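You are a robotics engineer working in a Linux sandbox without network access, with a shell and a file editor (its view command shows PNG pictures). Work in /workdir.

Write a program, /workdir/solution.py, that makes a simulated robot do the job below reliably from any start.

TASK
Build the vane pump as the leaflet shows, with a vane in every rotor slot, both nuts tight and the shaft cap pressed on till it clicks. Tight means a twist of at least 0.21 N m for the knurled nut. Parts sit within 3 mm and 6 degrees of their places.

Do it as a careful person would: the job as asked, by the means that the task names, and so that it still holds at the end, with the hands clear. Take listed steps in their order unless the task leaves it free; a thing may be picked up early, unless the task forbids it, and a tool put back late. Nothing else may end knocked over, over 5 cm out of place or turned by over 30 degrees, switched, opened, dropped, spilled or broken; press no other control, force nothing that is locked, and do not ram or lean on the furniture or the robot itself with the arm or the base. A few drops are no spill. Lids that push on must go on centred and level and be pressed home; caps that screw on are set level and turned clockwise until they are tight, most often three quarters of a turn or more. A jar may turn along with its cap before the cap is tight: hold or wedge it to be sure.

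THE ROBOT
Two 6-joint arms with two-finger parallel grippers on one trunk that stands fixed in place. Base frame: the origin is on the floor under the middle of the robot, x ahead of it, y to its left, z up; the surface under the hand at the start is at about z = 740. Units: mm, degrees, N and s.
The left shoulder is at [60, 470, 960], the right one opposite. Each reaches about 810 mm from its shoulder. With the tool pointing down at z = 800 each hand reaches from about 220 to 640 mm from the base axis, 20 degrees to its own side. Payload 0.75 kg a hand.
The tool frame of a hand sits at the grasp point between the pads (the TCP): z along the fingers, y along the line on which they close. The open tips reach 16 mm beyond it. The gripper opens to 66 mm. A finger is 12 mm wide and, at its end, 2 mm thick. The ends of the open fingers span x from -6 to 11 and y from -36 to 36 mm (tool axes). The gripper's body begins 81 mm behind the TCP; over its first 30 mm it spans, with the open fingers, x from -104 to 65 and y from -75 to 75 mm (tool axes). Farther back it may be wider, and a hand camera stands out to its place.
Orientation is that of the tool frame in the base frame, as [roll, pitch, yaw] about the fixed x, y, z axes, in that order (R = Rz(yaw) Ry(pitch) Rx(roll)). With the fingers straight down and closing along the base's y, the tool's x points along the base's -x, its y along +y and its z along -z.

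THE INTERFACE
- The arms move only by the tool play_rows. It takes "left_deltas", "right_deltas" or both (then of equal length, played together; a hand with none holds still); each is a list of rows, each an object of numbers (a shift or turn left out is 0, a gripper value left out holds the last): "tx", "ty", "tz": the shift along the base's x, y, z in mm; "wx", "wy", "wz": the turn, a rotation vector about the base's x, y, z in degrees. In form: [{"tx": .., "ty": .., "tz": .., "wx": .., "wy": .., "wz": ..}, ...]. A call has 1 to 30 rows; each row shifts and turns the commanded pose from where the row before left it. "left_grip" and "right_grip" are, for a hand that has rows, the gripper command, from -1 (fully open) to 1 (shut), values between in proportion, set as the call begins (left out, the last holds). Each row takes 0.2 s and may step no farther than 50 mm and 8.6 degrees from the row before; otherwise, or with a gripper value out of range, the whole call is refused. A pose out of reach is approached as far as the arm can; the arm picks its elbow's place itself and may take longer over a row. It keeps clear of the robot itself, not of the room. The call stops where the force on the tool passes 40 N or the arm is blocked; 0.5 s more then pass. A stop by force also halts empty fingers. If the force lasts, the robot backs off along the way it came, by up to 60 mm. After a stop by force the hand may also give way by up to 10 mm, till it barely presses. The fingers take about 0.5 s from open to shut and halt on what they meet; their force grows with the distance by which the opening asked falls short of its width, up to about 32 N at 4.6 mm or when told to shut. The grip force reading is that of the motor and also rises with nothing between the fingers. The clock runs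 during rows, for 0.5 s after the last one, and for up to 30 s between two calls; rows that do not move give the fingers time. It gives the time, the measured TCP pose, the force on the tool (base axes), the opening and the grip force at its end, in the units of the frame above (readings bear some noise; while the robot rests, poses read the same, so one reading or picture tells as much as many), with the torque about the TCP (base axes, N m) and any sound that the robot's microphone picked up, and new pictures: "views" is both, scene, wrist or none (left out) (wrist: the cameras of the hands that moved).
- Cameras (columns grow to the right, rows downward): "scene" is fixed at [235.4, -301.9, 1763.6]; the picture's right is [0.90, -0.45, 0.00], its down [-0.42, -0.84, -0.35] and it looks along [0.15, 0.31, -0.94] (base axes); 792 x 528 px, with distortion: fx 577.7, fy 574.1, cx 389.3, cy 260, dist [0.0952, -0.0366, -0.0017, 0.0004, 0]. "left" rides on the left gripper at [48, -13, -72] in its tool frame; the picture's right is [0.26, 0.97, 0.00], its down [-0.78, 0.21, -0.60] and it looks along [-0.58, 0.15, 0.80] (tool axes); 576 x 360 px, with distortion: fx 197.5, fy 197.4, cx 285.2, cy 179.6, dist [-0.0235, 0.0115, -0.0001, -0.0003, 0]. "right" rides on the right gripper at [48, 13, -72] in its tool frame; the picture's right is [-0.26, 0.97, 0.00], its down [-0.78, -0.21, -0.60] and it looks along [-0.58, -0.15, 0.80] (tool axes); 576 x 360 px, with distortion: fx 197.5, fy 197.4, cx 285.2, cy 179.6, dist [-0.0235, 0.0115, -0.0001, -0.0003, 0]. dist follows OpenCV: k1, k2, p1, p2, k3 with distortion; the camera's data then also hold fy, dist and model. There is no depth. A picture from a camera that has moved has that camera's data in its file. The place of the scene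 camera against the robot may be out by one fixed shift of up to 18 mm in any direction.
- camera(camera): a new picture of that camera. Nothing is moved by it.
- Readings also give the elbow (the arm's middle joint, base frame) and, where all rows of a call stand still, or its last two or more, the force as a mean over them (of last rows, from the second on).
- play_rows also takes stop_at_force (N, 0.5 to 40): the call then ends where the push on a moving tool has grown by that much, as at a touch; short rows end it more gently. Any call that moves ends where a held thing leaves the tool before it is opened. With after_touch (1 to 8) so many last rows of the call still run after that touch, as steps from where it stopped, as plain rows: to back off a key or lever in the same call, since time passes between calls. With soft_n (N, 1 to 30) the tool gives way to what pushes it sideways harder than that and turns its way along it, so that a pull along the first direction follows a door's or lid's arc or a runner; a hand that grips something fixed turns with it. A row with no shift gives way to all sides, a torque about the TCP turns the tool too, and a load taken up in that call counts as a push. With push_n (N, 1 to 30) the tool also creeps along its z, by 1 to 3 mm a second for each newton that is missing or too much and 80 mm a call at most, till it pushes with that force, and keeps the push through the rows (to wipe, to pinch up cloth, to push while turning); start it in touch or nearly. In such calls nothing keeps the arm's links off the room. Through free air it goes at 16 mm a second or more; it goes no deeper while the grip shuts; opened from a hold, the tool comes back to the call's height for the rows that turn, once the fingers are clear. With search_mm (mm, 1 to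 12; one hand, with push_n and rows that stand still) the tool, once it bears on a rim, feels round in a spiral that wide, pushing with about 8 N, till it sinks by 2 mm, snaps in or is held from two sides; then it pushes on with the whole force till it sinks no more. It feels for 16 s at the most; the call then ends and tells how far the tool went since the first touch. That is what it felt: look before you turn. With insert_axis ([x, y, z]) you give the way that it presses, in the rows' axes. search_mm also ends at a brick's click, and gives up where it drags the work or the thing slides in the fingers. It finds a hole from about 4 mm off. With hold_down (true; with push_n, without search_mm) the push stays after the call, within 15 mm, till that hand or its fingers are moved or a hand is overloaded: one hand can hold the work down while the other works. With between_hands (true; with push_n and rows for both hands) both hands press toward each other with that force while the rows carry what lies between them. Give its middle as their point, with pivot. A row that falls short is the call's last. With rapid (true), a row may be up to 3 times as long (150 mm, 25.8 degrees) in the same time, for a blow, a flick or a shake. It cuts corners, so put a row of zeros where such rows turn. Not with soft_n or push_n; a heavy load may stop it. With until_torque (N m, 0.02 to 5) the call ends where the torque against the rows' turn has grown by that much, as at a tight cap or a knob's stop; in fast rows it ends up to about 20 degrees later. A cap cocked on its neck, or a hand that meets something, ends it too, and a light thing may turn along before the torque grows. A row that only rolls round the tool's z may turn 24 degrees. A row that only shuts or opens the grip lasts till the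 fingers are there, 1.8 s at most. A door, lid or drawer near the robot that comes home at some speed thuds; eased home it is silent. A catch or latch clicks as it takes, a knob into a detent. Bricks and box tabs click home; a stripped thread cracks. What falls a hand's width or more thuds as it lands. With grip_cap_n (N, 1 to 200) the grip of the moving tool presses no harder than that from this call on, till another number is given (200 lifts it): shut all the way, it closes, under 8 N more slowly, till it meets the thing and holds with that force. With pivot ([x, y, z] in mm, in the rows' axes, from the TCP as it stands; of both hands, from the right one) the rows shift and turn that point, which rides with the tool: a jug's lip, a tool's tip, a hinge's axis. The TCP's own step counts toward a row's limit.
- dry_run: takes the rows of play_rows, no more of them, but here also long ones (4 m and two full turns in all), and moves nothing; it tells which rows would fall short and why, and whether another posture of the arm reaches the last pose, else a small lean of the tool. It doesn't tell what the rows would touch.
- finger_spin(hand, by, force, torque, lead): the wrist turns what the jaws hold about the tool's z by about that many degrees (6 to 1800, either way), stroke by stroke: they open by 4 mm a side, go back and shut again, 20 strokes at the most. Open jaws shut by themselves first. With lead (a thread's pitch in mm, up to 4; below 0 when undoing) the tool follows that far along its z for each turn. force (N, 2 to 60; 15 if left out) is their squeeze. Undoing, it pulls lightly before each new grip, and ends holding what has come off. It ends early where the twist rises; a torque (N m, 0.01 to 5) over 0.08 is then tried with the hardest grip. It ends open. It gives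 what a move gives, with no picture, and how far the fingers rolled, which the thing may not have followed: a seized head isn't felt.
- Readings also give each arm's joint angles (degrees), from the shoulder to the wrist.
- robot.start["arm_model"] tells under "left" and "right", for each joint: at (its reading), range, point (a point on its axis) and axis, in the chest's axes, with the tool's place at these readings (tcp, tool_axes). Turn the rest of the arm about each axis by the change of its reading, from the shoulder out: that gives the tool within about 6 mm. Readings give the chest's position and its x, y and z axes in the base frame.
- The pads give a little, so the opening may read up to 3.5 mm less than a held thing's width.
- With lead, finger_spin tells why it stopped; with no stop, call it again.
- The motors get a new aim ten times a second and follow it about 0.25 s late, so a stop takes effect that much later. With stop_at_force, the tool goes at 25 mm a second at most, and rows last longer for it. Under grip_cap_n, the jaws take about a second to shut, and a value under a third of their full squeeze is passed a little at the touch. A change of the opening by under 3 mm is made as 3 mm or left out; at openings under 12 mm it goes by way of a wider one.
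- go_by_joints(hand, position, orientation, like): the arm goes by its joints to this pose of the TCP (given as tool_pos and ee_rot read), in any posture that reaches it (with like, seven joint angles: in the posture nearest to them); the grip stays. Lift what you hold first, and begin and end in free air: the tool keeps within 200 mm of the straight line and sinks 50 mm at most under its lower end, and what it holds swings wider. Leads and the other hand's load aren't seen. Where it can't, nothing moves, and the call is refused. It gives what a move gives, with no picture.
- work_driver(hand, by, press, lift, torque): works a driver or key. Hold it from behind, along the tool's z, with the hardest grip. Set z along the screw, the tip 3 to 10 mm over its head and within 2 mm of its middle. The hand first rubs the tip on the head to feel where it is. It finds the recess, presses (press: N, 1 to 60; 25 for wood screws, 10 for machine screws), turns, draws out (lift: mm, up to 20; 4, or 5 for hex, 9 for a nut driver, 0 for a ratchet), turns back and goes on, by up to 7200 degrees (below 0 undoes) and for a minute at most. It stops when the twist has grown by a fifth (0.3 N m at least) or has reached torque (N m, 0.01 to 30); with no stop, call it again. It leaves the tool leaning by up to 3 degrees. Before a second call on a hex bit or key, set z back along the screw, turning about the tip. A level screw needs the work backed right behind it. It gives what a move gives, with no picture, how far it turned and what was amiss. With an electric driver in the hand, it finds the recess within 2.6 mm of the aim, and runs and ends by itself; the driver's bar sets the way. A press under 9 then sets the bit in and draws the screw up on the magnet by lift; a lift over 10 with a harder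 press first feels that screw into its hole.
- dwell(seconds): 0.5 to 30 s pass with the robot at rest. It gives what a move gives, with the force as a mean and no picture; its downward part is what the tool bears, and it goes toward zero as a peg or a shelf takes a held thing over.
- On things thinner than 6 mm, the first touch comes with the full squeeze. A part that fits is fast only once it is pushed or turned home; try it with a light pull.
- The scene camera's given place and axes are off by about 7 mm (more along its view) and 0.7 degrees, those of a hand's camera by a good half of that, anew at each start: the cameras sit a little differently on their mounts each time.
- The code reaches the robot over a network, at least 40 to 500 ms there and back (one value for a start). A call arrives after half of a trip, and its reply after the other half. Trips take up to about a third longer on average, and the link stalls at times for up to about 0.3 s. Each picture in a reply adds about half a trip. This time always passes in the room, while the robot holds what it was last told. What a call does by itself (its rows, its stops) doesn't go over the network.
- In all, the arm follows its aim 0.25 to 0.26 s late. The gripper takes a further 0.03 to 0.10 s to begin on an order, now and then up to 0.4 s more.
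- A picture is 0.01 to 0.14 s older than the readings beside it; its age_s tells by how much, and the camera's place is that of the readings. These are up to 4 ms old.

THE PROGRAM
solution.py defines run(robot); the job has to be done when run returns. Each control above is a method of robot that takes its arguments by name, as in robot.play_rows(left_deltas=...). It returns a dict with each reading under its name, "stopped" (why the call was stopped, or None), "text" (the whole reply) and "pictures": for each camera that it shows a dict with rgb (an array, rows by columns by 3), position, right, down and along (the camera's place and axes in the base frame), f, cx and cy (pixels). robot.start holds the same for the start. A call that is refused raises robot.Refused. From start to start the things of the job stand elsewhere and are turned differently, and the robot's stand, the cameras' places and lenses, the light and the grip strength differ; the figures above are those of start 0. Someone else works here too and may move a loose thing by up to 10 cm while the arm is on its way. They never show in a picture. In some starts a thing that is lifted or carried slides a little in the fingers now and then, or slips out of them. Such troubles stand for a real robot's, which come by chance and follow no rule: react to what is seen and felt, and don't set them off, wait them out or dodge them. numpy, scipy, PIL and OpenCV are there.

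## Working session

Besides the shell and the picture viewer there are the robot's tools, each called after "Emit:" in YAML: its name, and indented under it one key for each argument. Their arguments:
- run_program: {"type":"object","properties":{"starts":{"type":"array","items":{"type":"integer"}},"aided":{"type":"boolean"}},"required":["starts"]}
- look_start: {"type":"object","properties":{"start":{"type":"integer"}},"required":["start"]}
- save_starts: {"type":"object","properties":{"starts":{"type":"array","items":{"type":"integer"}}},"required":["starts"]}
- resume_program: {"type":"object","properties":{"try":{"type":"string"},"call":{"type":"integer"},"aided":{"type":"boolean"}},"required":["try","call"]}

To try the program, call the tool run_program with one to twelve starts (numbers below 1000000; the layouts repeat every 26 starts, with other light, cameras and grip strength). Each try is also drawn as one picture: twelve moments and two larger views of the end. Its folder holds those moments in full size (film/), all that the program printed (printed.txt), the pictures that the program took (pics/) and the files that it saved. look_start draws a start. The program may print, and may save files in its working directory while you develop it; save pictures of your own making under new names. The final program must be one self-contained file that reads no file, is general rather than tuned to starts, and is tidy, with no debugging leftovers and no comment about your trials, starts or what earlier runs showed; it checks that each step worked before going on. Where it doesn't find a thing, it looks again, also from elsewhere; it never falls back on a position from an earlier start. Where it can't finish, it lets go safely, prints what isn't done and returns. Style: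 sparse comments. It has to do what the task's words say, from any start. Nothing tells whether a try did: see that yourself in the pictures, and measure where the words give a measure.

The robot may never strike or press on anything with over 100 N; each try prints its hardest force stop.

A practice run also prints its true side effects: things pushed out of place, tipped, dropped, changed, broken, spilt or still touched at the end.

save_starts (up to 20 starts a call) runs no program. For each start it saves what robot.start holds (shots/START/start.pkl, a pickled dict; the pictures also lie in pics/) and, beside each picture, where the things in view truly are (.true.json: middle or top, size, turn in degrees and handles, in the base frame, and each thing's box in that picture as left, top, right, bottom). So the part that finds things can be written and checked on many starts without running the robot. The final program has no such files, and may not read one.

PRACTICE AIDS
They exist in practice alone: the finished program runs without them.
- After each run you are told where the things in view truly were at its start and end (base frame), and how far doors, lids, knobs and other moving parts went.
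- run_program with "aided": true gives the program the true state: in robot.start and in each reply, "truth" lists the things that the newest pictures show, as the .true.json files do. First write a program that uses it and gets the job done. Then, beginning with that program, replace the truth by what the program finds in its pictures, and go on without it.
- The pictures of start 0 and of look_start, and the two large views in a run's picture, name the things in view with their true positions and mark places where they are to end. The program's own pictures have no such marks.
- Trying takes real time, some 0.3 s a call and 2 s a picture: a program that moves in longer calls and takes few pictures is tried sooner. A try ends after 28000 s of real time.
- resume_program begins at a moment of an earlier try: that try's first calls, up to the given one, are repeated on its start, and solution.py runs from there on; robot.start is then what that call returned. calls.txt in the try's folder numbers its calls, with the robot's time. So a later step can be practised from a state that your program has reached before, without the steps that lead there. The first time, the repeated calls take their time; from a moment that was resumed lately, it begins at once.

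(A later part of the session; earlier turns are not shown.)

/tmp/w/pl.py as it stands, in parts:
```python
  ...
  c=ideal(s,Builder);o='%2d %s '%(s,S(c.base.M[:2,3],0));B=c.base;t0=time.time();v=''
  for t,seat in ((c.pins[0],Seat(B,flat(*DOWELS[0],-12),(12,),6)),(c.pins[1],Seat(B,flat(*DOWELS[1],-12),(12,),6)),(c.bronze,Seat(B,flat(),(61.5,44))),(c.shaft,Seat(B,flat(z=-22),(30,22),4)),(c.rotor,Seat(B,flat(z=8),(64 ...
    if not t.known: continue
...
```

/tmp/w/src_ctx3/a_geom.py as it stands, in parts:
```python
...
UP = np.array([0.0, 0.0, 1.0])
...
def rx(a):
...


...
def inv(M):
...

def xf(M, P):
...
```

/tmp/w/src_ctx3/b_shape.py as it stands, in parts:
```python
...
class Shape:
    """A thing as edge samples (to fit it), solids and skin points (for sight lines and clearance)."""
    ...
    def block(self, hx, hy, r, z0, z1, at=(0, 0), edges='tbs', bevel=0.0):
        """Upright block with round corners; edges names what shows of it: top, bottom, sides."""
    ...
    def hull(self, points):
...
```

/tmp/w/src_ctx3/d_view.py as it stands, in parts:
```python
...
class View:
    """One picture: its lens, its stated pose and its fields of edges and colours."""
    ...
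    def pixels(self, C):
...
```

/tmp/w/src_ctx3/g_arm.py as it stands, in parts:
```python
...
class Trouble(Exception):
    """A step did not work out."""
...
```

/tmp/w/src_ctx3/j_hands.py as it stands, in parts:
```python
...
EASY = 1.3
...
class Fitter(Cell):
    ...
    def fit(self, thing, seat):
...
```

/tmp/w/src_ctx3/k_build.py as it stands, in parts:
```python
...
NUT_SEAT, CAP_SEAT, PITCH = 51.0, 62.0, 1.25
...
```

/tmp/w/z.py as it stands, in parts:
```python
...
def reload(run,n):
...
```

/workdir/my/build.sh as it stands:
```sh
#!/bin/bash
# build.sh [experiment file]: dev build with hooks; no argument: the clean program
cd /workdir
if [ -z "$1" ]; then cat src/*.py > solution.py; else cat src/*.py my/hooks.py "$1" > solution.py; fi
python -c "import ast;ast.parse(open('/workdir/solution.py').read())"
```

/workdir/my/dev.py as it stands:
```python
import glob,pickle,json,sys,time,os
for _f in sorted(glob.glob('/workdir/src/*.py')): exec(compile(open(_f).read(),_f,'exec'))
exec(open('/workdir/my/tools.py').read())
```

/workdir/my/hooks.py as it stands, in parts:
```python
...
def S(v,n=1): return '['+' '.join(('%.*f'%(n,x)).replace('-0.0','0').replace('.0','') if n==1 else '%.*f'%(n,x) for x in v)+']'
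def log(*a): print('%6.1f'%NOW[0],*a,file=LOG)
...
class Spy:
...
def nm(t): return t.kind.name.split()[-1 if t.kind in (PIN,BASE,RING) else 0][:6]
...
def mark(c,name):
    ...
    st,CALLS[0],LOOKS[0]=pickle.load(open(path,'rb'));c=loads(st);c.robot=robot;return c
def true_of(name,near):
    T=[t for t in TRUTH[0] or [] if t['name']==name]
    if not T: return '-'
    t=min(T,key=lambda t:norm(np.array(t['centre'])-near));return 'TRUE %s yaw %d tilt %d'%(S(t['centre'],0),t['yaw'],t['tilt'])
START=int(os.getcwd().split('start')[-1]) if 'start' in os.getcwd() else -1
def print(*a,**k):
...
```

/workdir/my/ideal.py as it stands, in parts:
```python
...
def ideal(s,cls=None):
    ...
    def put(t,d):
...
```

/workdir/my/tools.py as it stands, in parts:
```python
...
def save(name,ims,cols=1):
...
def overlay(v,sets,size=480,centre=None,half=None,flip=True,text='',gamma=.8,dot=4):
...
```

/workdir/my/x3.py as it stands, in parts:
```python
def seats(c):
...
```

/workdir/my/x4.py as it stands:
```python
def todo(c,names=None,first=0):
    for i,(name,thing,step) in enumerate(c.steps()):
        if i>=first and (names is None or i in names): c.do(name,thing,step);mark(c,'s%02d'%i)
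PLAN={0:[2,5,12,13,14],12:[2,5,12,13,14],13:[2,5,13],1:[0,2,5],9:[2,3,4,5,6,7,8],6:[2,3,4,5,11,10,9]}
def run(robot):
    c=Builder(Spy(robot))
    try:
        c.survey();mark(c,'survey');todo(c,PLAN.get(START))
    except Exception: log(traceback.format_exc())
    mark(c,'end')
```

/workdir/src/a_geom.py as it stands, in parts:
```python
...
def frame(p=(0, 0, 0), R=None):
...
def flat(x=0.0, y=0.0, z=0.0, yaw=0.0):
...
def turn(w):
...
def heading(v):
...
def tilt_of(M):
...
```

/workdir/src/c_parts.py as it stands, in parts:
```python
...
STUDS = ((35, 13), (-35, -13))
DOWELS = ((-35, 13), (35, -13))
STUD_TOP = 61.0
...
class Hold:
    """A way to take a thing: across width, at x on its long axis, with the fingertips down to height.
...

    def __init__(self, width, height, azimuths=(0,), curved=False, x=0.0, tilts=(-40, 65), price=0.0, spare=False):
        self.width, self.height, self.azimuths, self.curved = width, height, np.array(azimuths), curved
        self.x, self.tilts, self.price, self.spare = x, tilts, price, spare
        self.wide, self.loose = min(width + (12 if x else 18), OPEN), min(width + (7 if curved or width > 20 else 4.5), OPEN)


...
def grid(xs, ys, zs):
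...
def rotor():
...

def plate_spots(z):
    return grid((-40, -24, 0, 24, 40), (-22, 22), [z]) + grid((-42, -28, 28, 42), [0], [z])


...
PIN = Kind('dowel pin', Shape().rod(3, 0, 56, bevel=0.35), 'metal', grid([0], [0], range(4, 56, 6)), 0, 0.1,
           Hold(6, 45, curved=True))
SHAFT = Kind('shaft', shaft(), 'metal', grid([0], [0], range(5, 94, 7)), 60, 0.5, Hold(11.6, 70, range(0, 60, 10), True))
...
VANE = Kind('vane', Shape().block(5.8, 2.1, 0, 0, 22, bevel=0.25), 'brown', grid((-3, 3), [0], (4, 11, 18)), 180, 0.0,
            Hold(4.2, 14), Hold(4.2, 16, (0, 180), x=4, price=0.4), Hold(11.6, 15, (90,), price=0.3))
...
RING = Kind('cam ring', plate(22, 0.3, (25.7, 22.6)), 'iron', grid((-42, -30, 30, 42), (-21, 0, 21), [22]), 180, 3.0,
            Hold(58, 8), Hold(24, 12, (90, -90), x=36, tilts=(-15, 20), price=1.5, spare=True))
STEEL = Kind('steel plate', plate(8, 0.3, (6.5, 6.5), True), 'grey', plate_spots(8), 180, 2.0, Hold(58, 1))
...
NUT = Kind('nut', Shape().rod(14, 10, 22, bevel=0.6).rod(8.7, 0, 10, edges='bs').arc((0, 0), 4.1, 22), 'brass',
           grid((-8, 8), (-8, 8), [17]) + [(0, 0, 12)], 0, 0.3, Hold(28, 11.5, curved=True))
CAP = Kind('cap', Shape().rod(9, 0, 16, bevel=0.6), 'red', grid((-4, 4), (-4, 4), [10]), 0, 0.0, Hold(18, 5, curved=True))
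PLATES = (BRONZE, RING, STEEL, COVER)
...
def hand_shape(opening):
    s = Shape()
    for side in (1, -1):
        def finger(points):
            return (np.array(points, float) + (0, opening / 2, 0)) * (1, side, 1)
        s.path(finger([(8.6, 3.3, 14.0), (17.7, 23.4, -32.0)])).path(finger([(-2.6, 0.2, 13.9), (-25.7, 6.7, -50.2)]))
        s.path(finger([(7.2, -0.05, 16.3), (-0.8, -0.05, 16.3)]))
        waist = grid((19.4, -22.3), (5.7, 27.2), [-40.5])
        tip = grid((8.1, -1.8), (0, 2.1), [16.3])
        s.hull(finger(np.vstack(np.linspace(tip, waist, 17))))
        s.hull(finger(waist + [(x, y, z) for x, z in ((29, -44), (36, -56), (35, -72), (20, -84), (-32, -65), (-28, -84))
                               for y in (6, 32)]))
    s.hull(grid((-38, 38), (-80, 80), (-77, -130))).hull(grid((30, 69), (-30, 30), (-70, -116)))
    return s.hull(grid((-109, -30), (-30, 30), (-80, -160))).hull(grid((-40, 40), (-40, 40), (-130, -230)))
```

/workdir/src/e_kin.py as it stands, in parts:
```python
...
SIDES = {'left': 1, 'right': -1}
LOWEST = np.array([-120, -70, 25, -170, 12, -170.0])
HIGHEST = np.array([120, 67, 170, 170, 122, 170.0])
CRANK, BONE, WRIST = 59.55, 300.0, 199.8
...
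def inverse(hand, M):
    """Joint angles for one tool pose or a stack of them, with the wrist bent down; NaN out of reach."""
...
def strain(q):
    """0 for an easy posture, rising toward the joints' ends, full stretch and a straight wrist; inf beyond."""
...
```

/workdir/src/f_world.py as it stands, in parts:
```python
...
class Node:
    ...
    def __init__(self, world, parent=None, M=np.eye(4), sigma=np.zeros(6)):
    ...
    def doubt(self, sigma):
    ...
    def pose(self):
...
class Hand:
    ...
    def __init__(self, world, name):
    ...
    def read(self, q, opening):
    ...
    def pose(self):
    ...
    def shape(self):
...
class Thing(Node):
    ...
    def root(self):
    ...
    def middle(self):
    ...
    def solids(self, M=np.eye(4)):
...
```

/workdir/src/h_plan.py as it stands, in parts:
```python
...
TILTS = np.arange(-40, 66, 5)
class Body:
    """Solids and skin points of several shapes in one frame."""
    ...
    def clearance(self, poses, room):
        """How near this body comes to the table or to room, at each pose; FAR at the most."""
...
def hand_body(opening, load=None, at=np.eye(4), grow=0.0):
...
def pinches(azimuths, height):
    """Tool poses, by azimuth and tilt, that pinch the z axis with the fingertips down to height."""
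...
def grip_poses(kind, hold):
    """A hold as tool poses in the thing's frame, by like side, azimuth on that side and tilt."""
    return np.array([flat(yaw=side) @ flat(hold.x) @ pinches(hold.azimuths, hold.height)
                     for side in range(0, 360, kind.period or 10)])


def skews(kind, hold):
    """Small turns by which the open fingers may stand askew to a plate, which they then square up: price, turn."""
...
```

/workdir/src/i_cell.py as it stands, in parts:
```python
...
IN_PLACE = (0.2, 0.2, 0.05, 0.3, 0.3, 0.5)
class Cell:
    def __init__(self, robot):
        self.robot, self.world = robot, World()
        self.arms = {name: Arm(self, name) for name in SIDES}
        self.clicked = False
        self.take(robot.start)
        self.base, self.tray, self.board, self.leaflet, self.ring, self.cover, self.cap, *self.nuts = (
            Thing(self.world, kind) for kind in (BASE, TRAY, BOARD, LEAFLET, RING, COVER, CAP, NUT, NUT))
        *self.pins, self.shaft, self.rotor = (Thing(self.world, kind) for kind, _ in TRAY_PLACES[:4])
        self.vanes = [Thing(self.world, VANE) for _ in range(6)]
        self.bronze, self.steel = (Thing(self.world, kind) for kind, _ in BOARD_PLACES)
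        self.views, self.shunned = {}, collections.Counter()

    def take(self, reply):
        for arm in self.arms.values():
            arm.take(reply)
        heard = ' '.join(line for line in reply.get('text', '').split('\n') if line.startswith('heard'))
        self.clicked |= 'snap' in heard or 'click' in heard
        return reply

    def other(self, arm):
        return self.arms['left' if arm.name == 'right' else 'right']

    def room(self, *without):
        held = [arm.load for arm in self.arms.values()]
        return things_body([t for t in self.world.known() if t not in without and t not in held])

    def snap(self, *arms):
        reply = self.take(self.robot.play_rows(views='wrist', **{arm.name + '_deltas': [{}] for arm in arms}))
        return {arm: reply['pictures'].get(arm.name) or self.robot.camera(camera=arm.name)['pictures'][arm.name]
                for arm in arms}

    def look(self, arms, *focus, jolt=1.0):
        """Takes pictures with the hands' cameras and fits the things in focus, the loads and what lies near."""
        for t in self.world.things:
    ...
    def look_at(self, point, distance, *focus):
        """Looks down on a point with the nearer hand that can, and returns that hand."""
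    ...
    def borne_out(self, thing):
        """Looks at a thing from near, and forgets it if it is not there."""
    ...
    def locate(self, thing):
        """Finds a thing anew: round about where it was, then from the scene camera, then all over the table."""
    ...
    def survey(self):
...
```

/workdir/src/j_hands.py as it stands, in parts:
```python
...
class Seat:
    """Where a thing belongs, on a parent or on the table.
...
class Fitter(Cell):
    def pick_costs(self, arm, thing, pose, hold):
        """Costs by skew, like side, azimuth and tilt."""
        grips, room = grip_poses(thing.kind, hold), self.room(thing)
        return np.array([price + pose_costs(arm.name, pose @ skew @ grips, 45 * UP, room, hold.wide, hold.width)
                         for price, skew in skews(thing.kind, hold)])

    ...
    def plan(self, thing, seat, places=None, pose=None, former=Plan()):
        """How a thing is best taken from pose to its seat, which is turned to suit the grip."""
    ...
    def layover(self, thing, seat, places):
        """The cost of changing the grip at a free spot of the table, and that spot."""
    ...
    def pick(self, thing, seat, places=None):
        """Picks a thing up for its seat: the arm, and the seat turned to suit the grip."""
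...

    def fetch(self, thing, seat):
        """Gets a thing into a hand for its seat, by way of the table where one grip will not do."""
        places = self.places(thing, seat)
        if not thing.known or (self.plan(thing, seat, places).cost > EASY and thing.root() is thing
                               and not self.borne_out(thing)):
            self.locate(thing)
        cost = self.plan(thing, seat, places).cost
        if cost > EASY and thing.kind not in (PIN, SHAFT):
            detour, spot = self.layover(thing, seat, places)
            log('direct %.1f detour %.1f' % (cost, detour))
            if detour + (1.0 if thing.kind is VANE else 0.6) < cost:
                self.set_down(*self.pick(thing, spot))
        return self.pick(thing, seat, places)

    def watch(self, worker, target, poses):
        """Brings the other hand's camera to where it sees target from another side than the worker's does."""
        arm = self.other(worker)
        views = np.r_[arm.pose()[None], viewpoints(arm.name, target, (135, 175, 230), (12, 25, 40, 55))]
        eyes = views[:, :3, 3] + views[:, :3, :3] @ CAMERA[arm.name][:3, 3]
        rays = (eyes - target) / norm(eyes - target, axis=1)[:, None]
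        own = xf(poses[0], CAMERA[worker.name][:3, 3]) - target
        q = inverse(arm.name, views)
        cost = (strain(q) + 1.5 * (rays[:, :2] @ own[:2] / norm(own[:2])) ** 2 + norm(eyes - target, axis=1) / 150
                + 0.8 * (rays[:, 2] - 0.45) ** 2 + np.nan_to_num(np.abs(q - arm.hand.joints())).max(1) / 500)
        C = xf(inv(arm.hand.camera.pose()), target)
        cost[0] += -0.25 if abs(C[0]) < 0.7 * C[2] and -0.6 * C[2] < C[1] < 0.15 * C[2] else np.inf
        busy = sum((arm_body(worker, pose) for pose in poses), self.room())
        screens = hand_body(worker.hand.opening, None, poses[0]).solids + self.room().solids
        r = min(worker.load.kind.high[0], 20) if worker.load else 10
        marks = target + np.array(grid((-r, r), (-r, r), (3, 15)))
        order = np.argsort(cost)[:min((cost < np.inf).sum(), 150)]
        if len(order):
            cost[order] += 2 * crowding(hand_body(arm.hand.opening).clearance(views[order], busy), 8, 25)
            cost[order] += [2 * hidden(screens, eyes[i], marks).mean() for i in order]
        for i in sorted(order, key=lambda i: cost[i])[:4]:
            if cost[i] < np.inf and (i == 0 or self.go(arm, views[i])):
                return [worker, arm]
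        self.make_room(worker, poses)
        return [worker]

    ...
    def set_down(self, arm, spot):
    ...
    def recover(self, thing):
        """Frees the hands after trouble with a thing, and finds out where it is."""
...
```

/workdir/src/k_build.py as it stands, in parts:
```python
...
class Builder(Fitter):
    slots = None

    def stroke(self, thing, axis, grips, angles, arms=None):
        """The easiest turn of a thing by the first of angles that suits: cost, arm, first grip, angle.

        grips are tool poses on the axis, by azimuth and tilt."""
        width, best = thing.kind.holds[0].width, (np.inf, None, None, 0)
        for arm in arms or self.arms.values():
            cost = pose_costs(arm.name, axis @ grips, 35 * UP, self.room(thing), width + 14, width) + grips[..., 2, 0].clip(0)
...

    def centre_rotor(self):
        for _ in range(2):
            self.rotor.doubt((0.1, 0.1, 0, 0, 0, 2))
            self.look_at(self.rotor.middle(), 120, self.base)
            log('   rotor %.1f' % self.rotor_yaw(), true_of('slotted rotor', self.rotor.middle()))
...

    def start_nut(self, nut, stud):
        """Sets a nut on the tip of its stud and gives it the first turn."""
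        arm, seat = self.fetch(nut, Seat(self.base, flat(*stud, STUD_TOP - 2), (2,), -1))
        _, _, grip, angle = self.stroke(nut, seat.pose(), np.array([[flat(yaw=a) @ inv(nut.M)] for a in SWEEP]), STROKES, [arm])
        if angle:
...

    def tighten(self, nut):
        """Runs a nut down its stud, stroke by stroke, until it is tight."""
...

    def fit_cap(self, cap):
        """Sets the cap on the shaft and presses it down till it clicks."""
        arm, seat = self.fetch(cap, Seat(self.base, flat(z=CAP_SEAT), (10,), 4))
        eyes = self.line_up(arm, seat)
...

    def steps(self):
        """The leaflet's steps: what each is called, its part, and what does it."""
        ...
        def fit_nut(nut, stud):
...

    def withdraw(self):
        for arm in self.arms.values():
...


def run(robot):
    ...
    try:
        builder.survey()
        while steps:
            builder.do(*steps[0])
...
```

View /workdir/my/a.png

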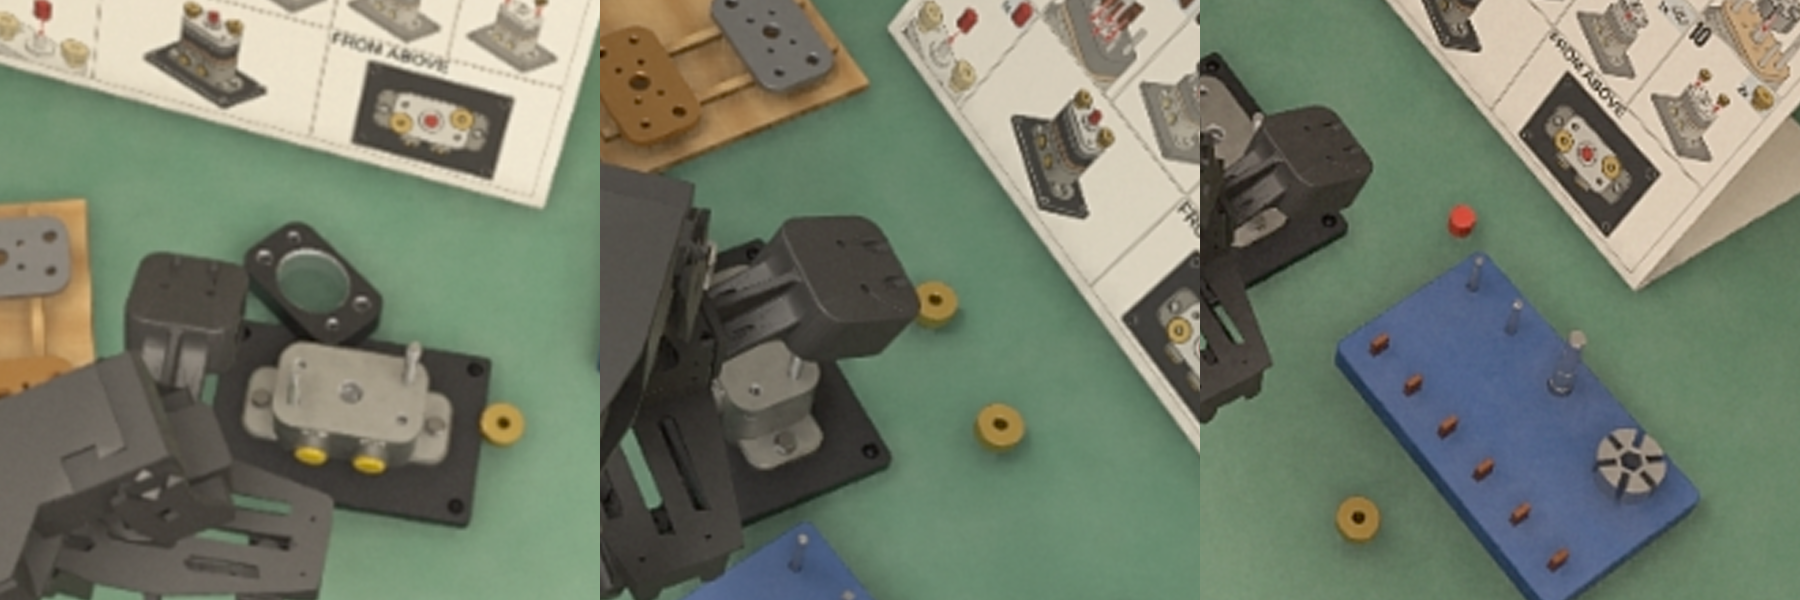

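```bash
cd /tmp/w; cat > q4.py <<'E'
exec(open('/tmp/w/z.py').read());exec(open('/workdir/my/ideal.py').read())
def stack(c,n):
    B=c.base
    for t,M in [(c.pins[0],flat(*DOWELS[0],-12)),(c.pins[1],flat(*DOWELS[1],-12)),(c.bronze,flat()),(c.shaft,flat(z=-22)),(c.rotor,flat(z=8)),(c.ring,flat(z=8)),(c.steel,flat(z=30)),(c.cover,flat(z=38))][:n]: t.put(B,M,IN_PLACE)
for s,n in ((23,8),(13,5)):
    c=ideal(s,Builder);stack(c,n);t=c.ring if s==13 else max(c.nuts,key=lambda t:t.M[0,3]);room=c.room(t)
    print(s,S(t.M[:3,3]))
    for hi,hold in enumerate(t.kind.holds):
      G=np.array([t.pose()@sk@grip_poses(t.kind,hold) for _,sk in skews(t.kind,hold)]);sh=G.shape[:-2];G=G.reshape(-1,4,4)
      for h in SIDES:
        q,qa=inverse(h,G),inverse(h,G+frame(45*UP)-np.eye(4));ok=np.flatnonzero(~np.isnan(q).any(1)&~np.isnan(qa).any(1))
        if not len(ok): continue
        gap=hand_body(hold.wide).clearance(G[ok]+frame(1.5*UP)-np.eye(4),room);st=np.maximum(strain(q[ok]),strain(qa[ok]))
        for name,key in (('gap',gap-100*(st==np.inf)),('any',gap)):
          for j in np.argsort(-key)[:3]:
            i=ok[j];print('  ',hi,h,name,'gap %.1f st %.1f'%(gap[j],st[j]),'az %.0f tilt %.0f'%(heading(G[i][:3,2]),180-tilt_of(G[i])),TILTS[np.unravel_index(i,sh)[-1]],S(q[i],0),S(qa[i],0))
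E
python q4.py
```

```text
23 [615 -4 740]
   0 left gap gap -24.9 st 1.6 az -39 tilt 50 50 [41 66 49 -6 15 7] [41 61 51 -5 18 6]
   0 left gap gap -25.6 st 1.6 az -49 tilt 65 65 [38 66 59 134 15 -140] [38 60 63 125 13 -130]
   0 left gap gap -25.8 st 1.6 az -29 tilt 55 55 [44 67 52 -59 14 67] [44 61 54 -49 16 57]
   0 left any gap 3.5 st inf az -69 tilt 55 55 [32 73 38 58 35 -76] [32 67 41 55 36 -72]
   0 left any gap 3.5 st inf az -69 tilt 50 50 [33 75 30 45 39 -63] [33 69 34 43 41 -60]
   0 left any gap 3.4 st inf az -69 tilt 60 60 [32 73 42 72 33 -90] [32 67 46 69 34 -86]
   0 right gap gap -18.4 st 1.5 az 51 tilt 55 55 [37 65 55 64 13 -71] [37 59 57 52 15 -59]
   0 right gap gap -18.4 st 1.5 az 51 tilt 60 60 [36 65 58 102 13 -110] [36 59 61 87 13 -95]
   0 right gap gap -18.4 st 1.2 az 51 tilt 50 50 [37 66 50 36 18 -44] [37 61 52 31 21 -38]
   0 right any gap 6.7 st inf az 71 tilt 45 45 [33 81 17 35 50 -53] [33 74 22 34 51 -52]
   0 right any gap -0.1 st inf az 71 tilt 50 50 [32 75 31 47 41 -66] [32 69 35 45 43 -63]
   0 right any gap -2.5 st inf az 61 tilt 40 -40 [35 74 29 24 43 141] [35 69 30 23 46 143]
13 [566 87 749.5]
   0 right gap gap -23.5 st inf az 62 tilt 49 55 [44 83 13 22 38 -11] [44 75 22 22 38 -11]
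   0 right gap gap -23.5 st inf az 60 tilt 54 60 [44 75 33 34 23 -24] [44 69 36 31 26 -20]
   0 right gap gap -24.5 st inf az 68 tilt 55 60 [42 79 25 44 32 -37] [42 72 30 42 33 -35]
   0 right any gap -23.5 st inf az 62 tilt 49 55 [44 83 13 22 38 -11] [44 75 22 22 38 -11]
   0 right any gap -23.5 st inf az 60 tilt 54 60 [44 75 33 34 23 -24] [44 69 36 31 26 -20]
   0 right any gap -24.5 st inf az 68 tilt 55 60 [42 79 25 44 32 -37] [42 72 30 42 33 -35]
   1 left gap gap 11.8 st 1.1 az -63 tilt 18 -25 [31 62 43 11 60 169] [31 59 42 10 65 170]
   1 left gap gap 11.8 st 0.0 az -57 tilt 22 30 [31 59 51 13 51 -13] [31 55 50 12 56 -12]
   1 left gap gap 11.8 st 0.7 az -63 tilt 18 25 [31 64 39 11 62 -11] [31 61 37 10 67 -10]
   1 left any gap 12.5 st inf az -73 tilt 13 -20 [31 70 27 9 73 171] [31 67 24 9 79 172]
   1 left any gap 11.8 st 1.1 az -63 tilt 18 -25 [31 62 43 11 60 169] [31 59 42 10 65 170]
   1 left any gap 11.8 st 0.0 az -57 tilt 22 30 [31 59 51 13 51 -13] [31 55 50 12 56 -12]
```

```bash
cd /tmp/w; cat > q5.py <<'E'
exec(open('/tmp/w/z.py').read())
import itertools
def wire(v,M,boxes,size,centre,half):
    sets=[]
    for xs,ys,zs in boxes:
        P=[]
        C=np.array(grid(xs,ys,zs),float)
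        for a,b in itertools.combinations(C,2):
            if (a!=b).sum()==1: P+=list(np.linspace(a,b,40))
        sets.append(v.pixels(xf(M,np.array(P))))
    return overlay(v,sets,size=size,centre=centre,half=half,dot=3,gamma=.45)
boxes=[((-38,38),(-80,80),(-77,-130)),((30,69),(-30,30),(-70,-116)),((-109,-30),(-30,30),(-80,-160))]
ims=[]
for run,n in (('020_start6',67),('020_start9',106),('020_start6',131),('020_start9',30),('020_start0',20),('020_start1',12)):
    try: c,arms,focus,T=reload(run,n)
    except Exception as e: continue
    if len(arms)<2: continue
    w,a=arms if arms[0].load else arms[::-1]
    v=View(c.snap()[a]);M=inv(a.hand.camera.pose())@w.pose()
    ims.append(wire(v,M,boxes,640,v.pixels(xf(M,(0,0,-80))),110))
save('/workdir/my/a.png',ims,3)
st=pickle.load(open('/workdir/shots/0/start.pkl','rb'));print([j['range'] for j in st['arm_model']['right']['joints']] if 'joints' in st['arm_model']['right'] else st['arm_model']['right'])
E
rm -f /workdir/my/a.png; python q5.py
```

```text
{'at': [49.9, 4.42, 0.0, 77.48, -0.06, 98.93, 49.66], 'range': [[-175.0, 175.0], [-104.0, 70.0], [0.0, 0.0], [2.0, 178.0], [-175.0, 175.0], [-105.0, 126.0], [-175.0, 175.0]], 'point': [[60.0, -470.0, -48.1], [60.0, -470.0, 0.0], [60.0, -470.0, 0.0], [113.1, -406.9, 294.5], [240.7, -255.4, 322.7], [304.4, -179.7, 336.8], [303.5, -180.9, 232.0]], 'axis': [[0.0, 0.0, 1.0], [-0.7649, 0.6441, 0.0], [0.0, 0.0, 0.0], [-0.7649, 0.6441, 0.0], [0.6377, 0.7573, 0.1408], [-0.7648, 0.6442, -0.0011], [-0.0086, -0.0119, -0.9999]], 'slides': [False, False, False, False, False, False, False], 'tcp': [302.8, -182.1, 137.0], 'tool_axes': [[-1.0, -0.0033, 0.0079], [-0.0034, 0.9999, -0.0119], [-0.0078, -0.0119, -0.9999]]}
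```

View /workdir/my/a.png

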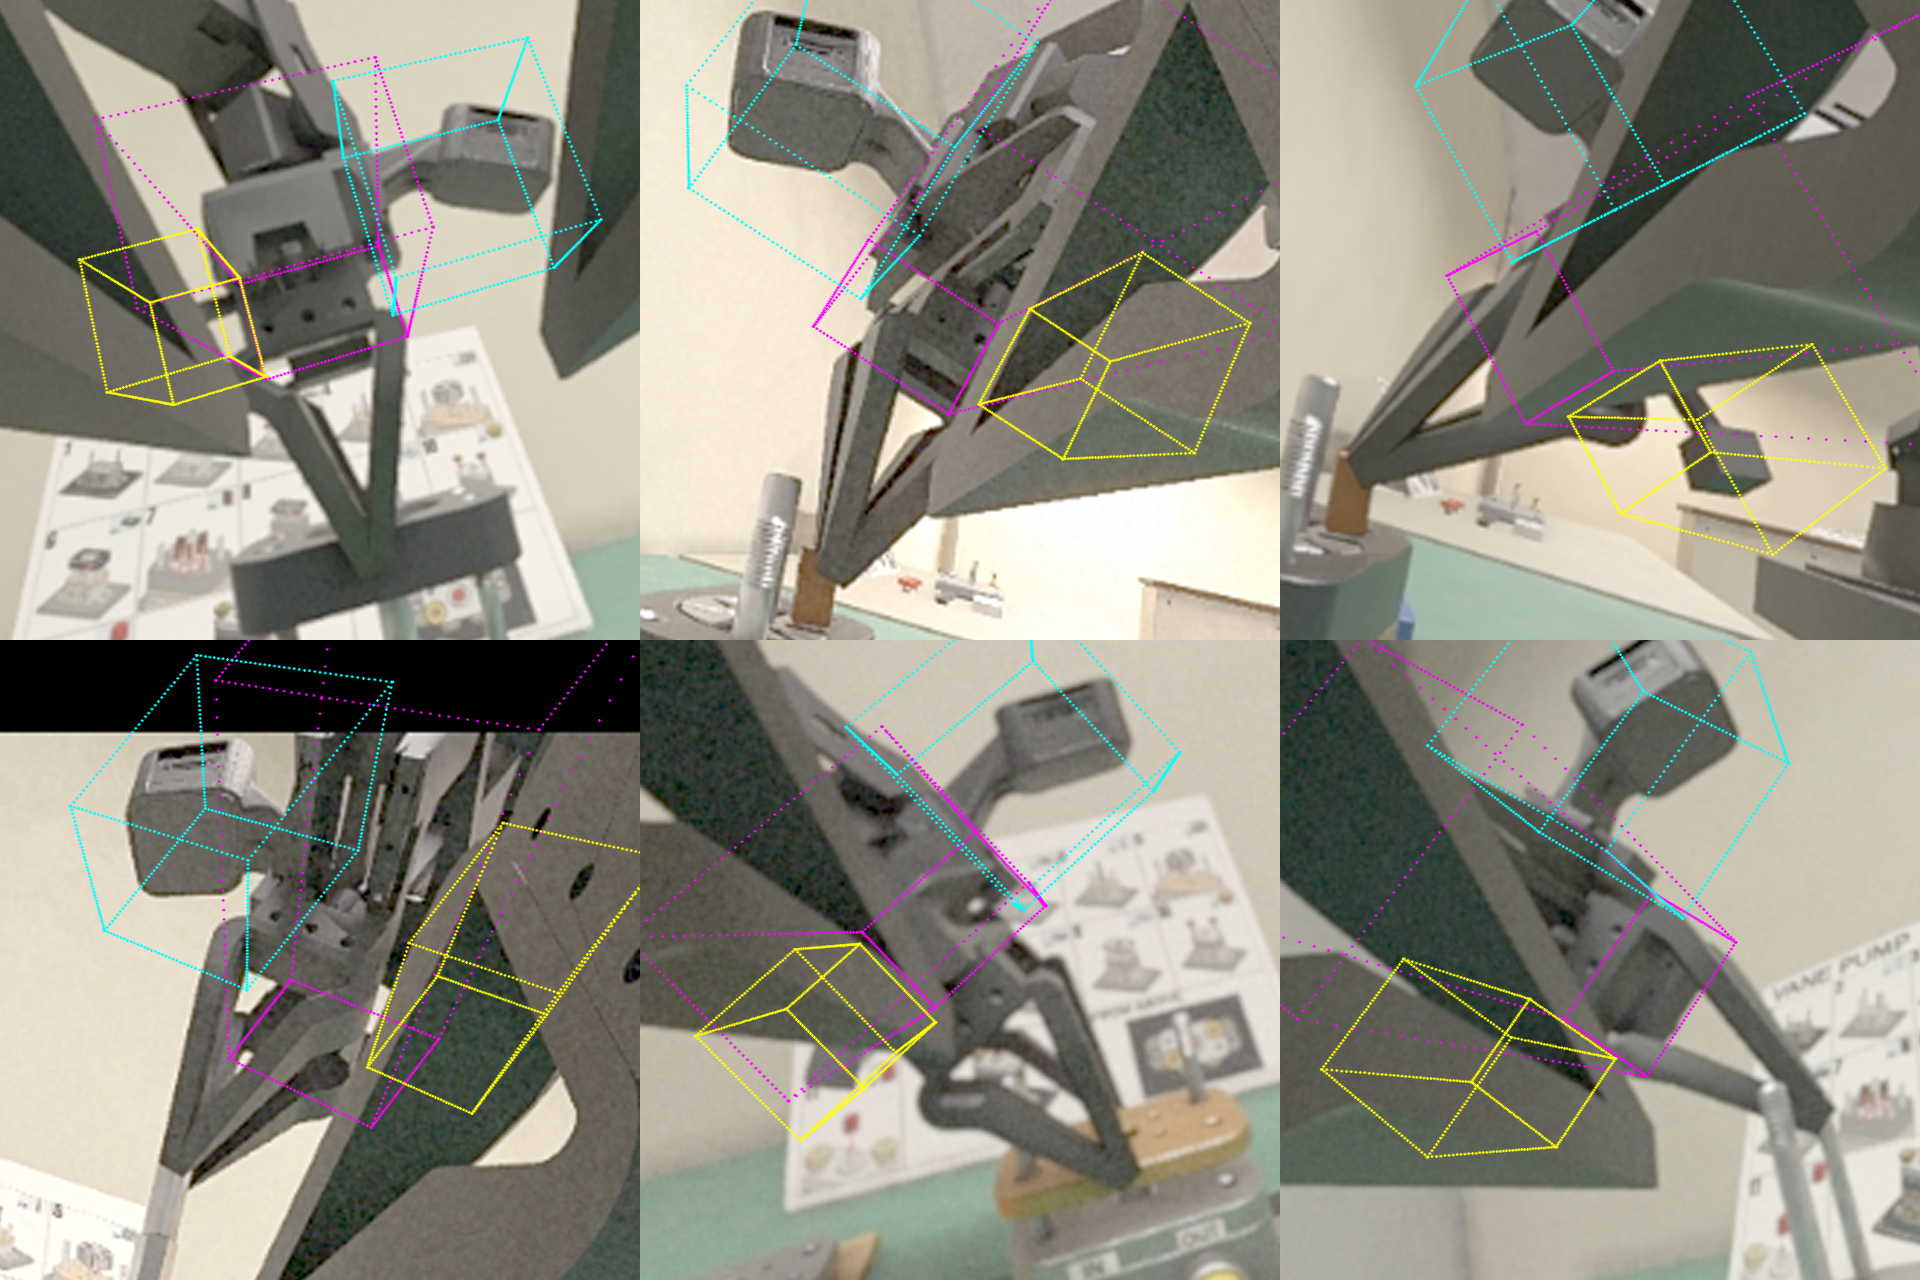

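```bash
cd /tmp/w; cat > q6.py <<'E'
exec(open('/tmp/w/q4.py').read().split('for s,n in')[0])
@functools.lru_cache(None)
def hs2(opening):
    s=hand_shape.__wrapped__(opening);s2=Shape();s2.solids=s.solids[:4];s2.skin=s.skin[:-32]
    s2.hull(grid((-34, 26), (-76, 76), (-80, -130))).hull(grid((30, 67), (-24, 24), (-70, -100)))
    return s2.hull(grid((-109, -30), (-30, 30), (-80, -160))).hull(grid((-40, 40), (-40, 40), (-130, -230)))
for n in (8,0):
  c=ideal(23,Builder);stack(c,n);t=max(c.nuts,key=lambda t:t.M[0,3]);room=c.room(t);hold=NUT.holds[0]
  for roll in (0,8,15,22):
    G=[];O=[]
    for az in range(-90,100,5):
      for r in {roll,-roll}:
        for tl,g in zip(TILTS,pinches([0],11.5)[0]):
            G.append(t.pose()@flat(yaw=az)@frame((0,0,16),rx(r))@frame((0,0,-16))@g);O.append((az,r,tl))
    G=np.array(G)
    for h in SIDES:
      q=inverse(h,G)
      with np.errstate(invalid='ignore'): ok=np.flatnonzero((q[:,1]<68.5)&(q[:,4]>10)&(q[:,2]>25))
      o=''
      for shape in (hand_shape(40),hs2(40)):
        gap=Body([(shape,np.eye(4))]).clearance(G[ok],room);j=gap.argmax();o+=' | %.1f %s %s'%(gap[j],O[ok[j]],S(q[ok[j]],0))
      print(n,roll,h,o)
E
python q6.py
```

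```text
8 0 left  | -11.6 (-10, 0, np.int64(55)) [35 68 48 61 22 -74] | -7.6 (-10, 0, np.int64(55)) [35 68 48 61 22 -74]
8 0 right  | -21.3 (95, 0, np.int64(45)) [38 67 45 13 24 -17] | -15.8 (95, 0, np.int64(45)) [38 67 45 13 24 -17]
8 8 left  | -13.9 (-15, 8, np.int64(60)) [35 68 52 85 22 -107] | -9.1 (-5, -8, np.int64(60)) [35 68 52 86 21 -89]
8 8 right  | -15.4 (95, 8, np.int64(45)) [36 68 42 28 28 -26] | -9.6 (95, 8, np.int64(45)) [36 68 42 28 28 -26]
8 15 left  | -11.1 (0, -15, np.int64(55)) [35 68 49 67 22 -61] | -7.1 (0, -15, np.int64(60)) [35 68 53 91 20 -85]
8 15 right  | -9.4 (95, 15, np.int64(55)) [35 66 53 72 19 -65] | -3.3 (95, 15, np.int64(50)) [35 68 48 51 24 -44]
8 22 left  | -13.3 (5, -22, np.int64(55)) [35 68 50 74 21 -60] | -4.6 (20, -22, np.int64(45)) [38 67 46 27 20 -4]
8 22 right  | -6.6 (75, 22, np.int64(40)) [37 68 43 20 26 4] | 3.5 (75, 22, np.int64(40)) [37 68 43 20 26 4]
0 0 left  | -8.7 (0, 0, np.int64(50)) [38 67 48 28 18 -34] | -2.3 (-5, 0, np.int64(50)) [37 68 46 38 22 -47]
0 0 right  | -6.6 (80, 0, np.int64(45)) [42 68 44 -19 25 25] | -1.7 (85, 0, np.int64(45)) [41 67 45 -9 23 12]
0 8 left  | -2.6 (0, -8, np.int64(50)) [36 68 45 41 23 -41] | 5.4 (0, -8, np.int64(50)) [36 68 45 41 23 -41]
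0 8 right  | -4.5 (80, 8, np.int64(45)) [40 67 46 -2 22 14] | 0.8 (80, 8, np.int64(45)) [40 67 46 -2 22 14]
0 15 left  | 2.8 (5, -15, np.int64(50)) [36 68 46 46 22 -38] | 5.4 (15, -15, np.int64(45)) [38 68 44 20 23 -4]
0 15 right  | -1.1 (95, 15, np.int64(50)) [35 68 48 51 24 -44] | 1.9 (90, 15, np.int64(45)) [36 68 43 33 27 -23]
0 22 left  | 1.4 (10, -22, np.int64(50)) [36 68 48 54 21 -37] | 3.4 (10, -22, np.int64(50)) [36 68 48 54 21 -37]
0 22 right  | 0.2 (75, 22, np.int64(40)) [37 68 43 20 26 4] | 3.5 (75, 22, np.int64(40)) [37 68 43 20 26 4]
```

```bash
cd /workdir; cat > /tmp/w/ed.py <<'E'
import os;os.chdir('/workdir')
def sub(p,a,b,n=1):
    p='src/'+[f for f in os.listdir('src') if f.startswith(p+'_')][0] if len(p)==1 else p
    s=open(p).read();assert s.count(a)>=1,(p,a);open(p,'w').write(s.replace(a,b,n))
def between(p,a,b,new):
    p='src/'+[f for f in os.listdir('src') if f.startswith(p+'_')][0] if len(p)==1 else p
    s=open(p).read();i=s.index(a);j=s.index(b,i) if b else len(s);open(p,'w').write(s[:i]+new+s[j:])
E
python - <<'E'
exec(open('/tmp/w/ed.py').read())
sub('c',"s.hull(grid((-38, 38), (-80, 80), (-77, -130))).hull(grid((30, 69), (-30, 30), (-70, -116)))","s.hull(grid((-34, 27), (-77, 77), (-79, -130))).hull(grid((30, 68), (-25, 25), (-70, -102)))")
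sub('e',"HIGHEST = np.array([120, 67,","HIGHEST = np.array([120, 68.5,")
sub('c','''    def __init__(self, width, height, azimuths=(0,), curved=False, x=0.0, tilts=(-40, 65), price=0.0, spare=False):
        self.width, self.height, self.azimuths, self.curved = width, height, np.array(azimuths), curved
        self.x, self.tilts, self.price, self.spare = x, tilts, price, spare
''','''    def __init__(self, width, height, azimuths=(0,), curved=False, x=0.0, tilts=(-40, 65), roll=0, price=0.0, spare=False):
        self.width, self.height, self.azimuths, self.curved = width, height, np.array(azimuths), curved
        self.x, self.tilts, self.roll, self.price, self.spare = x, tilts, roll, price, spare
''')
sub('c',"x=36, tilts=(-15, 20)","x=36, tilts=(-25, 35)")
sub('c','''def plate_spots(z):''','''def round_holds(width, height):
    return [Hold(width, height, curved=True, roll=roll, price=abs(roll) / 12, spare=bool(roll)) for roll in (0, 8, -8, 15, -15)]


def plate_spots(z):''')
sub('c',"0, 0.3, Hold(28, 11.5, curved=True))","0, 0.3, *round_holds(28, 11.5))")
sub('c',"0, 0.0, Hold(18, 5, curved=True))","0, 0.0, *round_holds(18, 5))")
sub('h','''    return np.array([flat(yaw=side) @ flat(hold.x) @ pinches(hold.azimuths, hold.height)
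                     for side in range(0, 360, kind.period or 10)])''','''    centre = UP * (hold.height + 5)
    poses = frame(centre + (hold.x, 0, 0), rx(hold.roll)) @ frame(-centre) @ pinches(hold.azimuths, hold.height)
    return np.array([flat(yaw=side) @ poses for side in range(0, 360, kind.period or 10)])''')
sub('j','''    def pick_costs(self, arm, thing, pose, hold):
        """Costs by skew, like side, azimuth and tilt."""
        grips, room = grip_poses(thing.kind, hold), self.room(thing)''','''    def pick_costs(self, arm, thing, pose, hold, more=Body()):
        """Costs by skew, like side, azimuth and tilt; more is something else that is in the way."""
        grips, room = grip_poses(thing.kind, hold), self.room(thing) + more''')
between('j',"    def fetch(self, thing, seat):","    def watch(",'''    def lay_handy(self, thing, seat, places, more=Body()):
        """Moves a thing to a free spot of the table where one grip will not take it to its seat."""
        def direct():
            return self.plan(thing, seat, places).cost if min(
                self.pick_costs(arm, thing, thing.pose(), hold, more).min() for arm, hold in places) < np.inf else np.inf

        if not thing.known or (direct() > EASY and thing.root() is thing and not self.borne_out(thing)):
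            self.locate(thing)
        cost = direct()
        if cost > EASY and thing.kind not in (PIN, SHAFT):
            detour, spot = self.layover(thing, seat, places)
            log('direct %.1f detour %.1f' % (cost, detour))
            if detour + (1.0 if thing.kind is VANE else 0.6) < cost:
                self.set_down(*self.pick(thing, spot))

    def fetch(self, thing, seat):
        places = self.places(thing, seat)
        self.lay_handy(thing, seat, places)
        return self.pick(thing, seat, places)

''')
E
grep -n "def steps" -A32 src/k_build.py
```

```text
176:    def steps(self):
177-        """The leaflet's steps: what each is called, its part, and what does it."""
178-        def fit(thing, z, entries, end=0):
179-            return f'the {thing.kind.name}', thing, lambda: self.fit(thing, Seat(self.base, flat(z=z), entries, end))
180-
181-        def fit_pin(k):
182-            near, seat = (Seat(self.base, flat(*DOWELS[i], -12), (12,), 6) for i in (1, k))
183-            if self.plan(self.pins[k], seat).cost > EASY and not k and self.pins[k].parent is not self.base:
184-                self.fit(self.pins[k], near)
185-            self.fit(self.pins[k], seat)
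186-
187-        def fit_nut(nut, stud):
188-            if nut.parent is not self.base:
189-                self.start_nut(nut, stud)
190-            self.tighten(nut)
191-
192-        return ([(f'dowel pin {k + 1}', self.pins[k], functools.partial(fit_pin, k)) for k in (0, 1)]
193-                + [fit(self.bronze, 0, (61, 44)), fit(self.shaft, -22, (30, 17, 13), 4), fit(self.rotor, 8, (64, 22)),
194-                   fit(self.ring, 8, (53, 36, 22))]
195-                + [(f'vane {k + 1}', v, functools.partial(self.fit_vane, v)) for k, v in enumerate(self.vanes)]
196-                + [('the rotor, squared up', self.rotor, self.centre_rotor)]
197-                + [fit(self.steel, 30, (42, 31, 14)), fit(self.cover, 38, (34, 23, 6))]
198-                + [(f'nut {k + 1}', n, functools.partial(fit_nut, n, STUDS[k])) for k, n in enumerate(self.nuts)]
199-                + [('the cap', self.cap, functools.partial(self.fit_cap, self.cap))])
200-
201-    def do(self, name, thing, step):
202-        for attempt in range(6):
203-            try:
204-                if attempt:
205-                    self.recover(thing)
206-                return step()
207-            except Lost:
208-                raise
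```

```bash
cd /workdir; python - <<'E'
exec(open('/tmp/w/ed.py').read())
between('j',"    def lay_handy(","    def watch(",'''    def lay_handy(self, thing, seat, places, anyway=False):
        """Moves a thing to a free spot of the table if one grip will not take it to its seat."""
        if not thing.known or (self.plan(thing, seat, places).cost > EASY and thing.root() is thing
                               and not self.borne_out(thing)):
            self.locate(thing)
        cost = np.inf if anyway else self.plan(thing, seat, places).cost
        if cost > EASY and thing.kind not in (PIN, SHAFT):
            detour, spot = self.layover(thing, seat, places)
            log('direct %.1f detour %.1f' % (cost, detour))
            if detour + (1.0 if thing.kind is VANE else 0.6) < cost:
                self.set_down(*self.pick(thing, spot))

    def fetch(self, thing, seat):
        places = self.places(thing, seat)
        self.lay_handy(thing, seat, places)
        return self.pick(thing, seat, places)

''')
sub('k','''    slots = None

''','''    def __init__(self, robot):
        super().__init__(robot)
        self.slots = None
        self.seats = {thing: Seat(self.base, flat(*at), entries, end) for thing, at, entries, end in (
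            (self.pins[0], (*DOWELS[0], -12), (12,), 6),
            (self.pins[1], (*DOWELS[1], -12), (12,), 6),
            (self.bronze, (0, 0, 0), (61, 44), 0),
            (self.shaft, (0, 0, -22), (30, 17, 13), 4),
            (self.rotor, (0, 0, 8), (64, 22), 0),
            (self.ring, (0, 0, 8), (53, 36, 22), 0),
            (self.steel, (0, 0, 30), (42, 31, 14), 0),
            (self.cover, (0, 0, 38), (34, 23, 6), 0),
            (self.nuts[0], (*STUDS[0], STUD_TOP - 2), (2,), -1),
            (self.nuts[1], (*STUDS[1], STUD_TOP - 2), (2,), -1),
            (self.cap, (0, 0, CAP_SEAT), (10,), 4))}

    def clear_away(self, thing):
        """Moves a loose part that would be out of reach behind the built-up pump."""
        stack = Body([(Shape().block(48, 29, 15, 0, 70), self.base.pose())])
        if thing.known and min(self.pick_costs(arm, thing, thing.pose(), hold, stack).min() + hold.price
                               for arm in self.arms.values() for hold in thing.kind.holds) > 3:
            self.lay_handy(thing, self.seats[thing], self.places(thing, self.seats[thing]), True)

    def fit_part(self, thing):
        self.fit(thing, self.seats[thing])

    def fit_pin(self, pin):
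        """A pin that no hand can take to the far hole changes hands in the near one."""
        if pin is self.pins[0] and pin.parent is not self.base and self.plan(pin, self.seats[pin]).cost > EASY:
            self.fit(pin, self.seats[self.pins[1]])
        self.fit_part(pin)

''')
between('k',"    def start_nut(","        _, _, grip, angle = self.stroke(nut, seat",'''    def start_nut(self, nut):
        """Sets a nut on the tip of its stud and gives it the first turn."""
        arm, seat = self.fetch(nut, self.seats[nut])
''')
sub('k','''    def fit_cap(self, cap):''','''    def fit_nut(self, nut):
        if nut.parent is not self.base:
            self.start_nut(nut)
        self.tighten(nut)

    def fit_cap(self, cap):''')
sub('k',"self.fetch(cap, Seat(self.base, flat(z=CAP_SEAT), (10,), 4))","self.fetch(cap, self.seats[cap])")
sub('k','''    def centre_rotor(self):
        for _ in range(2):
            self.rotor.doubt((0.1, 0.1, 0, 0, 0, 2))
            self.look_at(self.rotor.middle(), 120, self.base)''','''    def square_rotor(self, rotor):
        for _ in range(2):
            rotor.doubt((0.1, 0.1, 0, 0, 0, 2))
            self.look_at(rotor.middle(), 120, self.base)''')
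between('k',"    def steps(self):","    def withdraw(",'''    def steps(self):
        """The leaflet's steps: what each is called, what does it, and its part."""
        return ([(f'fitting dowel pin {k + 1}', self.fit_pin, pin) for k, pin in enumerate(self.pins)]
                + [(f'fitting the {t.kind.name}', self.fit_part, t) for t in (self.bronze, self.shaft, self.rotor, self.ring)]
                + [(f'fitting vane {k + 1}', self.fit_vane, vane) for k, vane in enumerate(self.vanes)]
                + [('squaring the rotor', self.square_rotor, self.rotor)]
                + [(f'fitting the {t.kind.name}', self.fit_part, t) for t in (self.steel, self.cover)]
                + [(f'tightening nut {k + 1}', self.fit_nut, nut) for k, nut in enumerate(self.nuts)]
                + [('pressing the cap on', self.fit_cap, self.cap)])

    def do(self, name, step, thing):
        for attempt in range(6):
            try:
                if attempt:
                    self.recover(thing)
                return step(thing)
            except Lost:
                raise
            except (Trouble, self.robot.Refused) as trouble:
                print(f'{name}: {trouble}')
        raise Trouble(f'{name}: given up')

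    def prepare(self):
        self.survey()
        for thing in (*self.nuts, self.cap, self.cover):
            self.do(f'moving the {thing.kind.name}', self.clear_away, thing)

''')
sub('k',"        builder.survey()\n","        builder.prepare()\n")
between('my/hooks.py',"def todo(",None,'''def todo(c,names=None,first=0):
    for i,(name,step,thing) in enumerate(c.steps()):
        if i>=first and (names is None or i in names):
            try: c.do(name,step,thing)
            except Exception:
                log('FAILED',name,traceback.format_exc())
                try: c.withdraw()
                except Exception: log(traceback.format_exc())
            mark(c,'s%02d'%i)
''')
open('my/x4.py','w').write('''PLAN={}
def run(robot):
    c=Builder(Spy(robot))
    try:
        c.prepare();mark(c,'survey');todo(c,PLAN.get(START));c.withdraw()
    except Exception: log(traceback.format_exc())
    mark(c,'end')
''')
sub('my/hooks.py',"def true_of(name,near):\n","def true_of(name,near):\n    name={'vane':'pump vane','rotor':'slotted rotor','shaft':'pump shaft','nut':'knurled nut','cap':'shaft cap','cover':'pump cover','bronze plate':'bronze wear plate','steel plate':'steel port plate'}.get(name,name)\n")
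sub('/tmp/w/pl.py',"  for t,seat in (","  for t in (*c.nuts,c.cap,c.cover):\n    def lh(t,seat,pl,a):\n      global o;d,spot=c.layover(t,seat,pl);o+='AWAY %s %.1f | '%(nm(t),d)\n      if spot: t.M=spot.M\n    c.lay_handy=lh;c.clear_away(t)\n  for t,seat in (")
E
cd /tmp/w; python pl.py 0 1 3 5 6 8 9 10 11 12 13 14 2 > a.txt 2>&1 & python pl.py 4 7 15 16 17 18 19 20 21 22 23 24 25 > b.txt 2>&1; wait; cat a.txt b.txt; cd /workdir; my/build.sh my/x4.py
```

```text
 0 [481 0]  5s  
 1 [476 96]  7s  
 3 [481 -9] co inf (1.5) |  6s  
 5 [479 102]  9s  
 6 [480 100]  7s  
 8 [479 85]  6s  
 9 [476 1]  7s  
10 [481 -105] br 1.9 (1.1) | ri 1.6 (0.4) |  23s  
11 [478 103]  9s  
12 [478 -103] br 1.5 (1.2) | st 1.9 (1.9) |  27s  
13 [481 49] ri inf (1.8) |  6s  
14 [530 100] pi inf (inf) | ro 2.4 (0.1) |  7s  
 2 [530 50]  6s  
 4 [528 -58] br 2.1 (1.4) | st 2.8 (2.4) | co 1.6 (0.3) |  25s  
 7 [530 -50] br 1.9 (1.5) | ri 1.9 (0.7) | st 1.4 (1.5) |  28s  
15 [476 -7]  6s  
16 [479 49]  6s  
17 [529 -1]  4s  
18 [477 -56]  9s  
19 [480 -55]  7s  
20 [476 -110] co 2.0 (0.1) |  8s  
21 [530 0] ri 1.4 (1.6) |  5s  
22 [482 94]  7s  
23 [481 1] nu inf (inf) |  7s  
24 [481 -11]  8s  
25 [483 -56] ri 1.9 (0.9) |  6s  
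Traceback (most recent call last):
  File "<stdin>", line 102, in <module>
  File "<string>", line 7, in between
ValueError: substring not found
```

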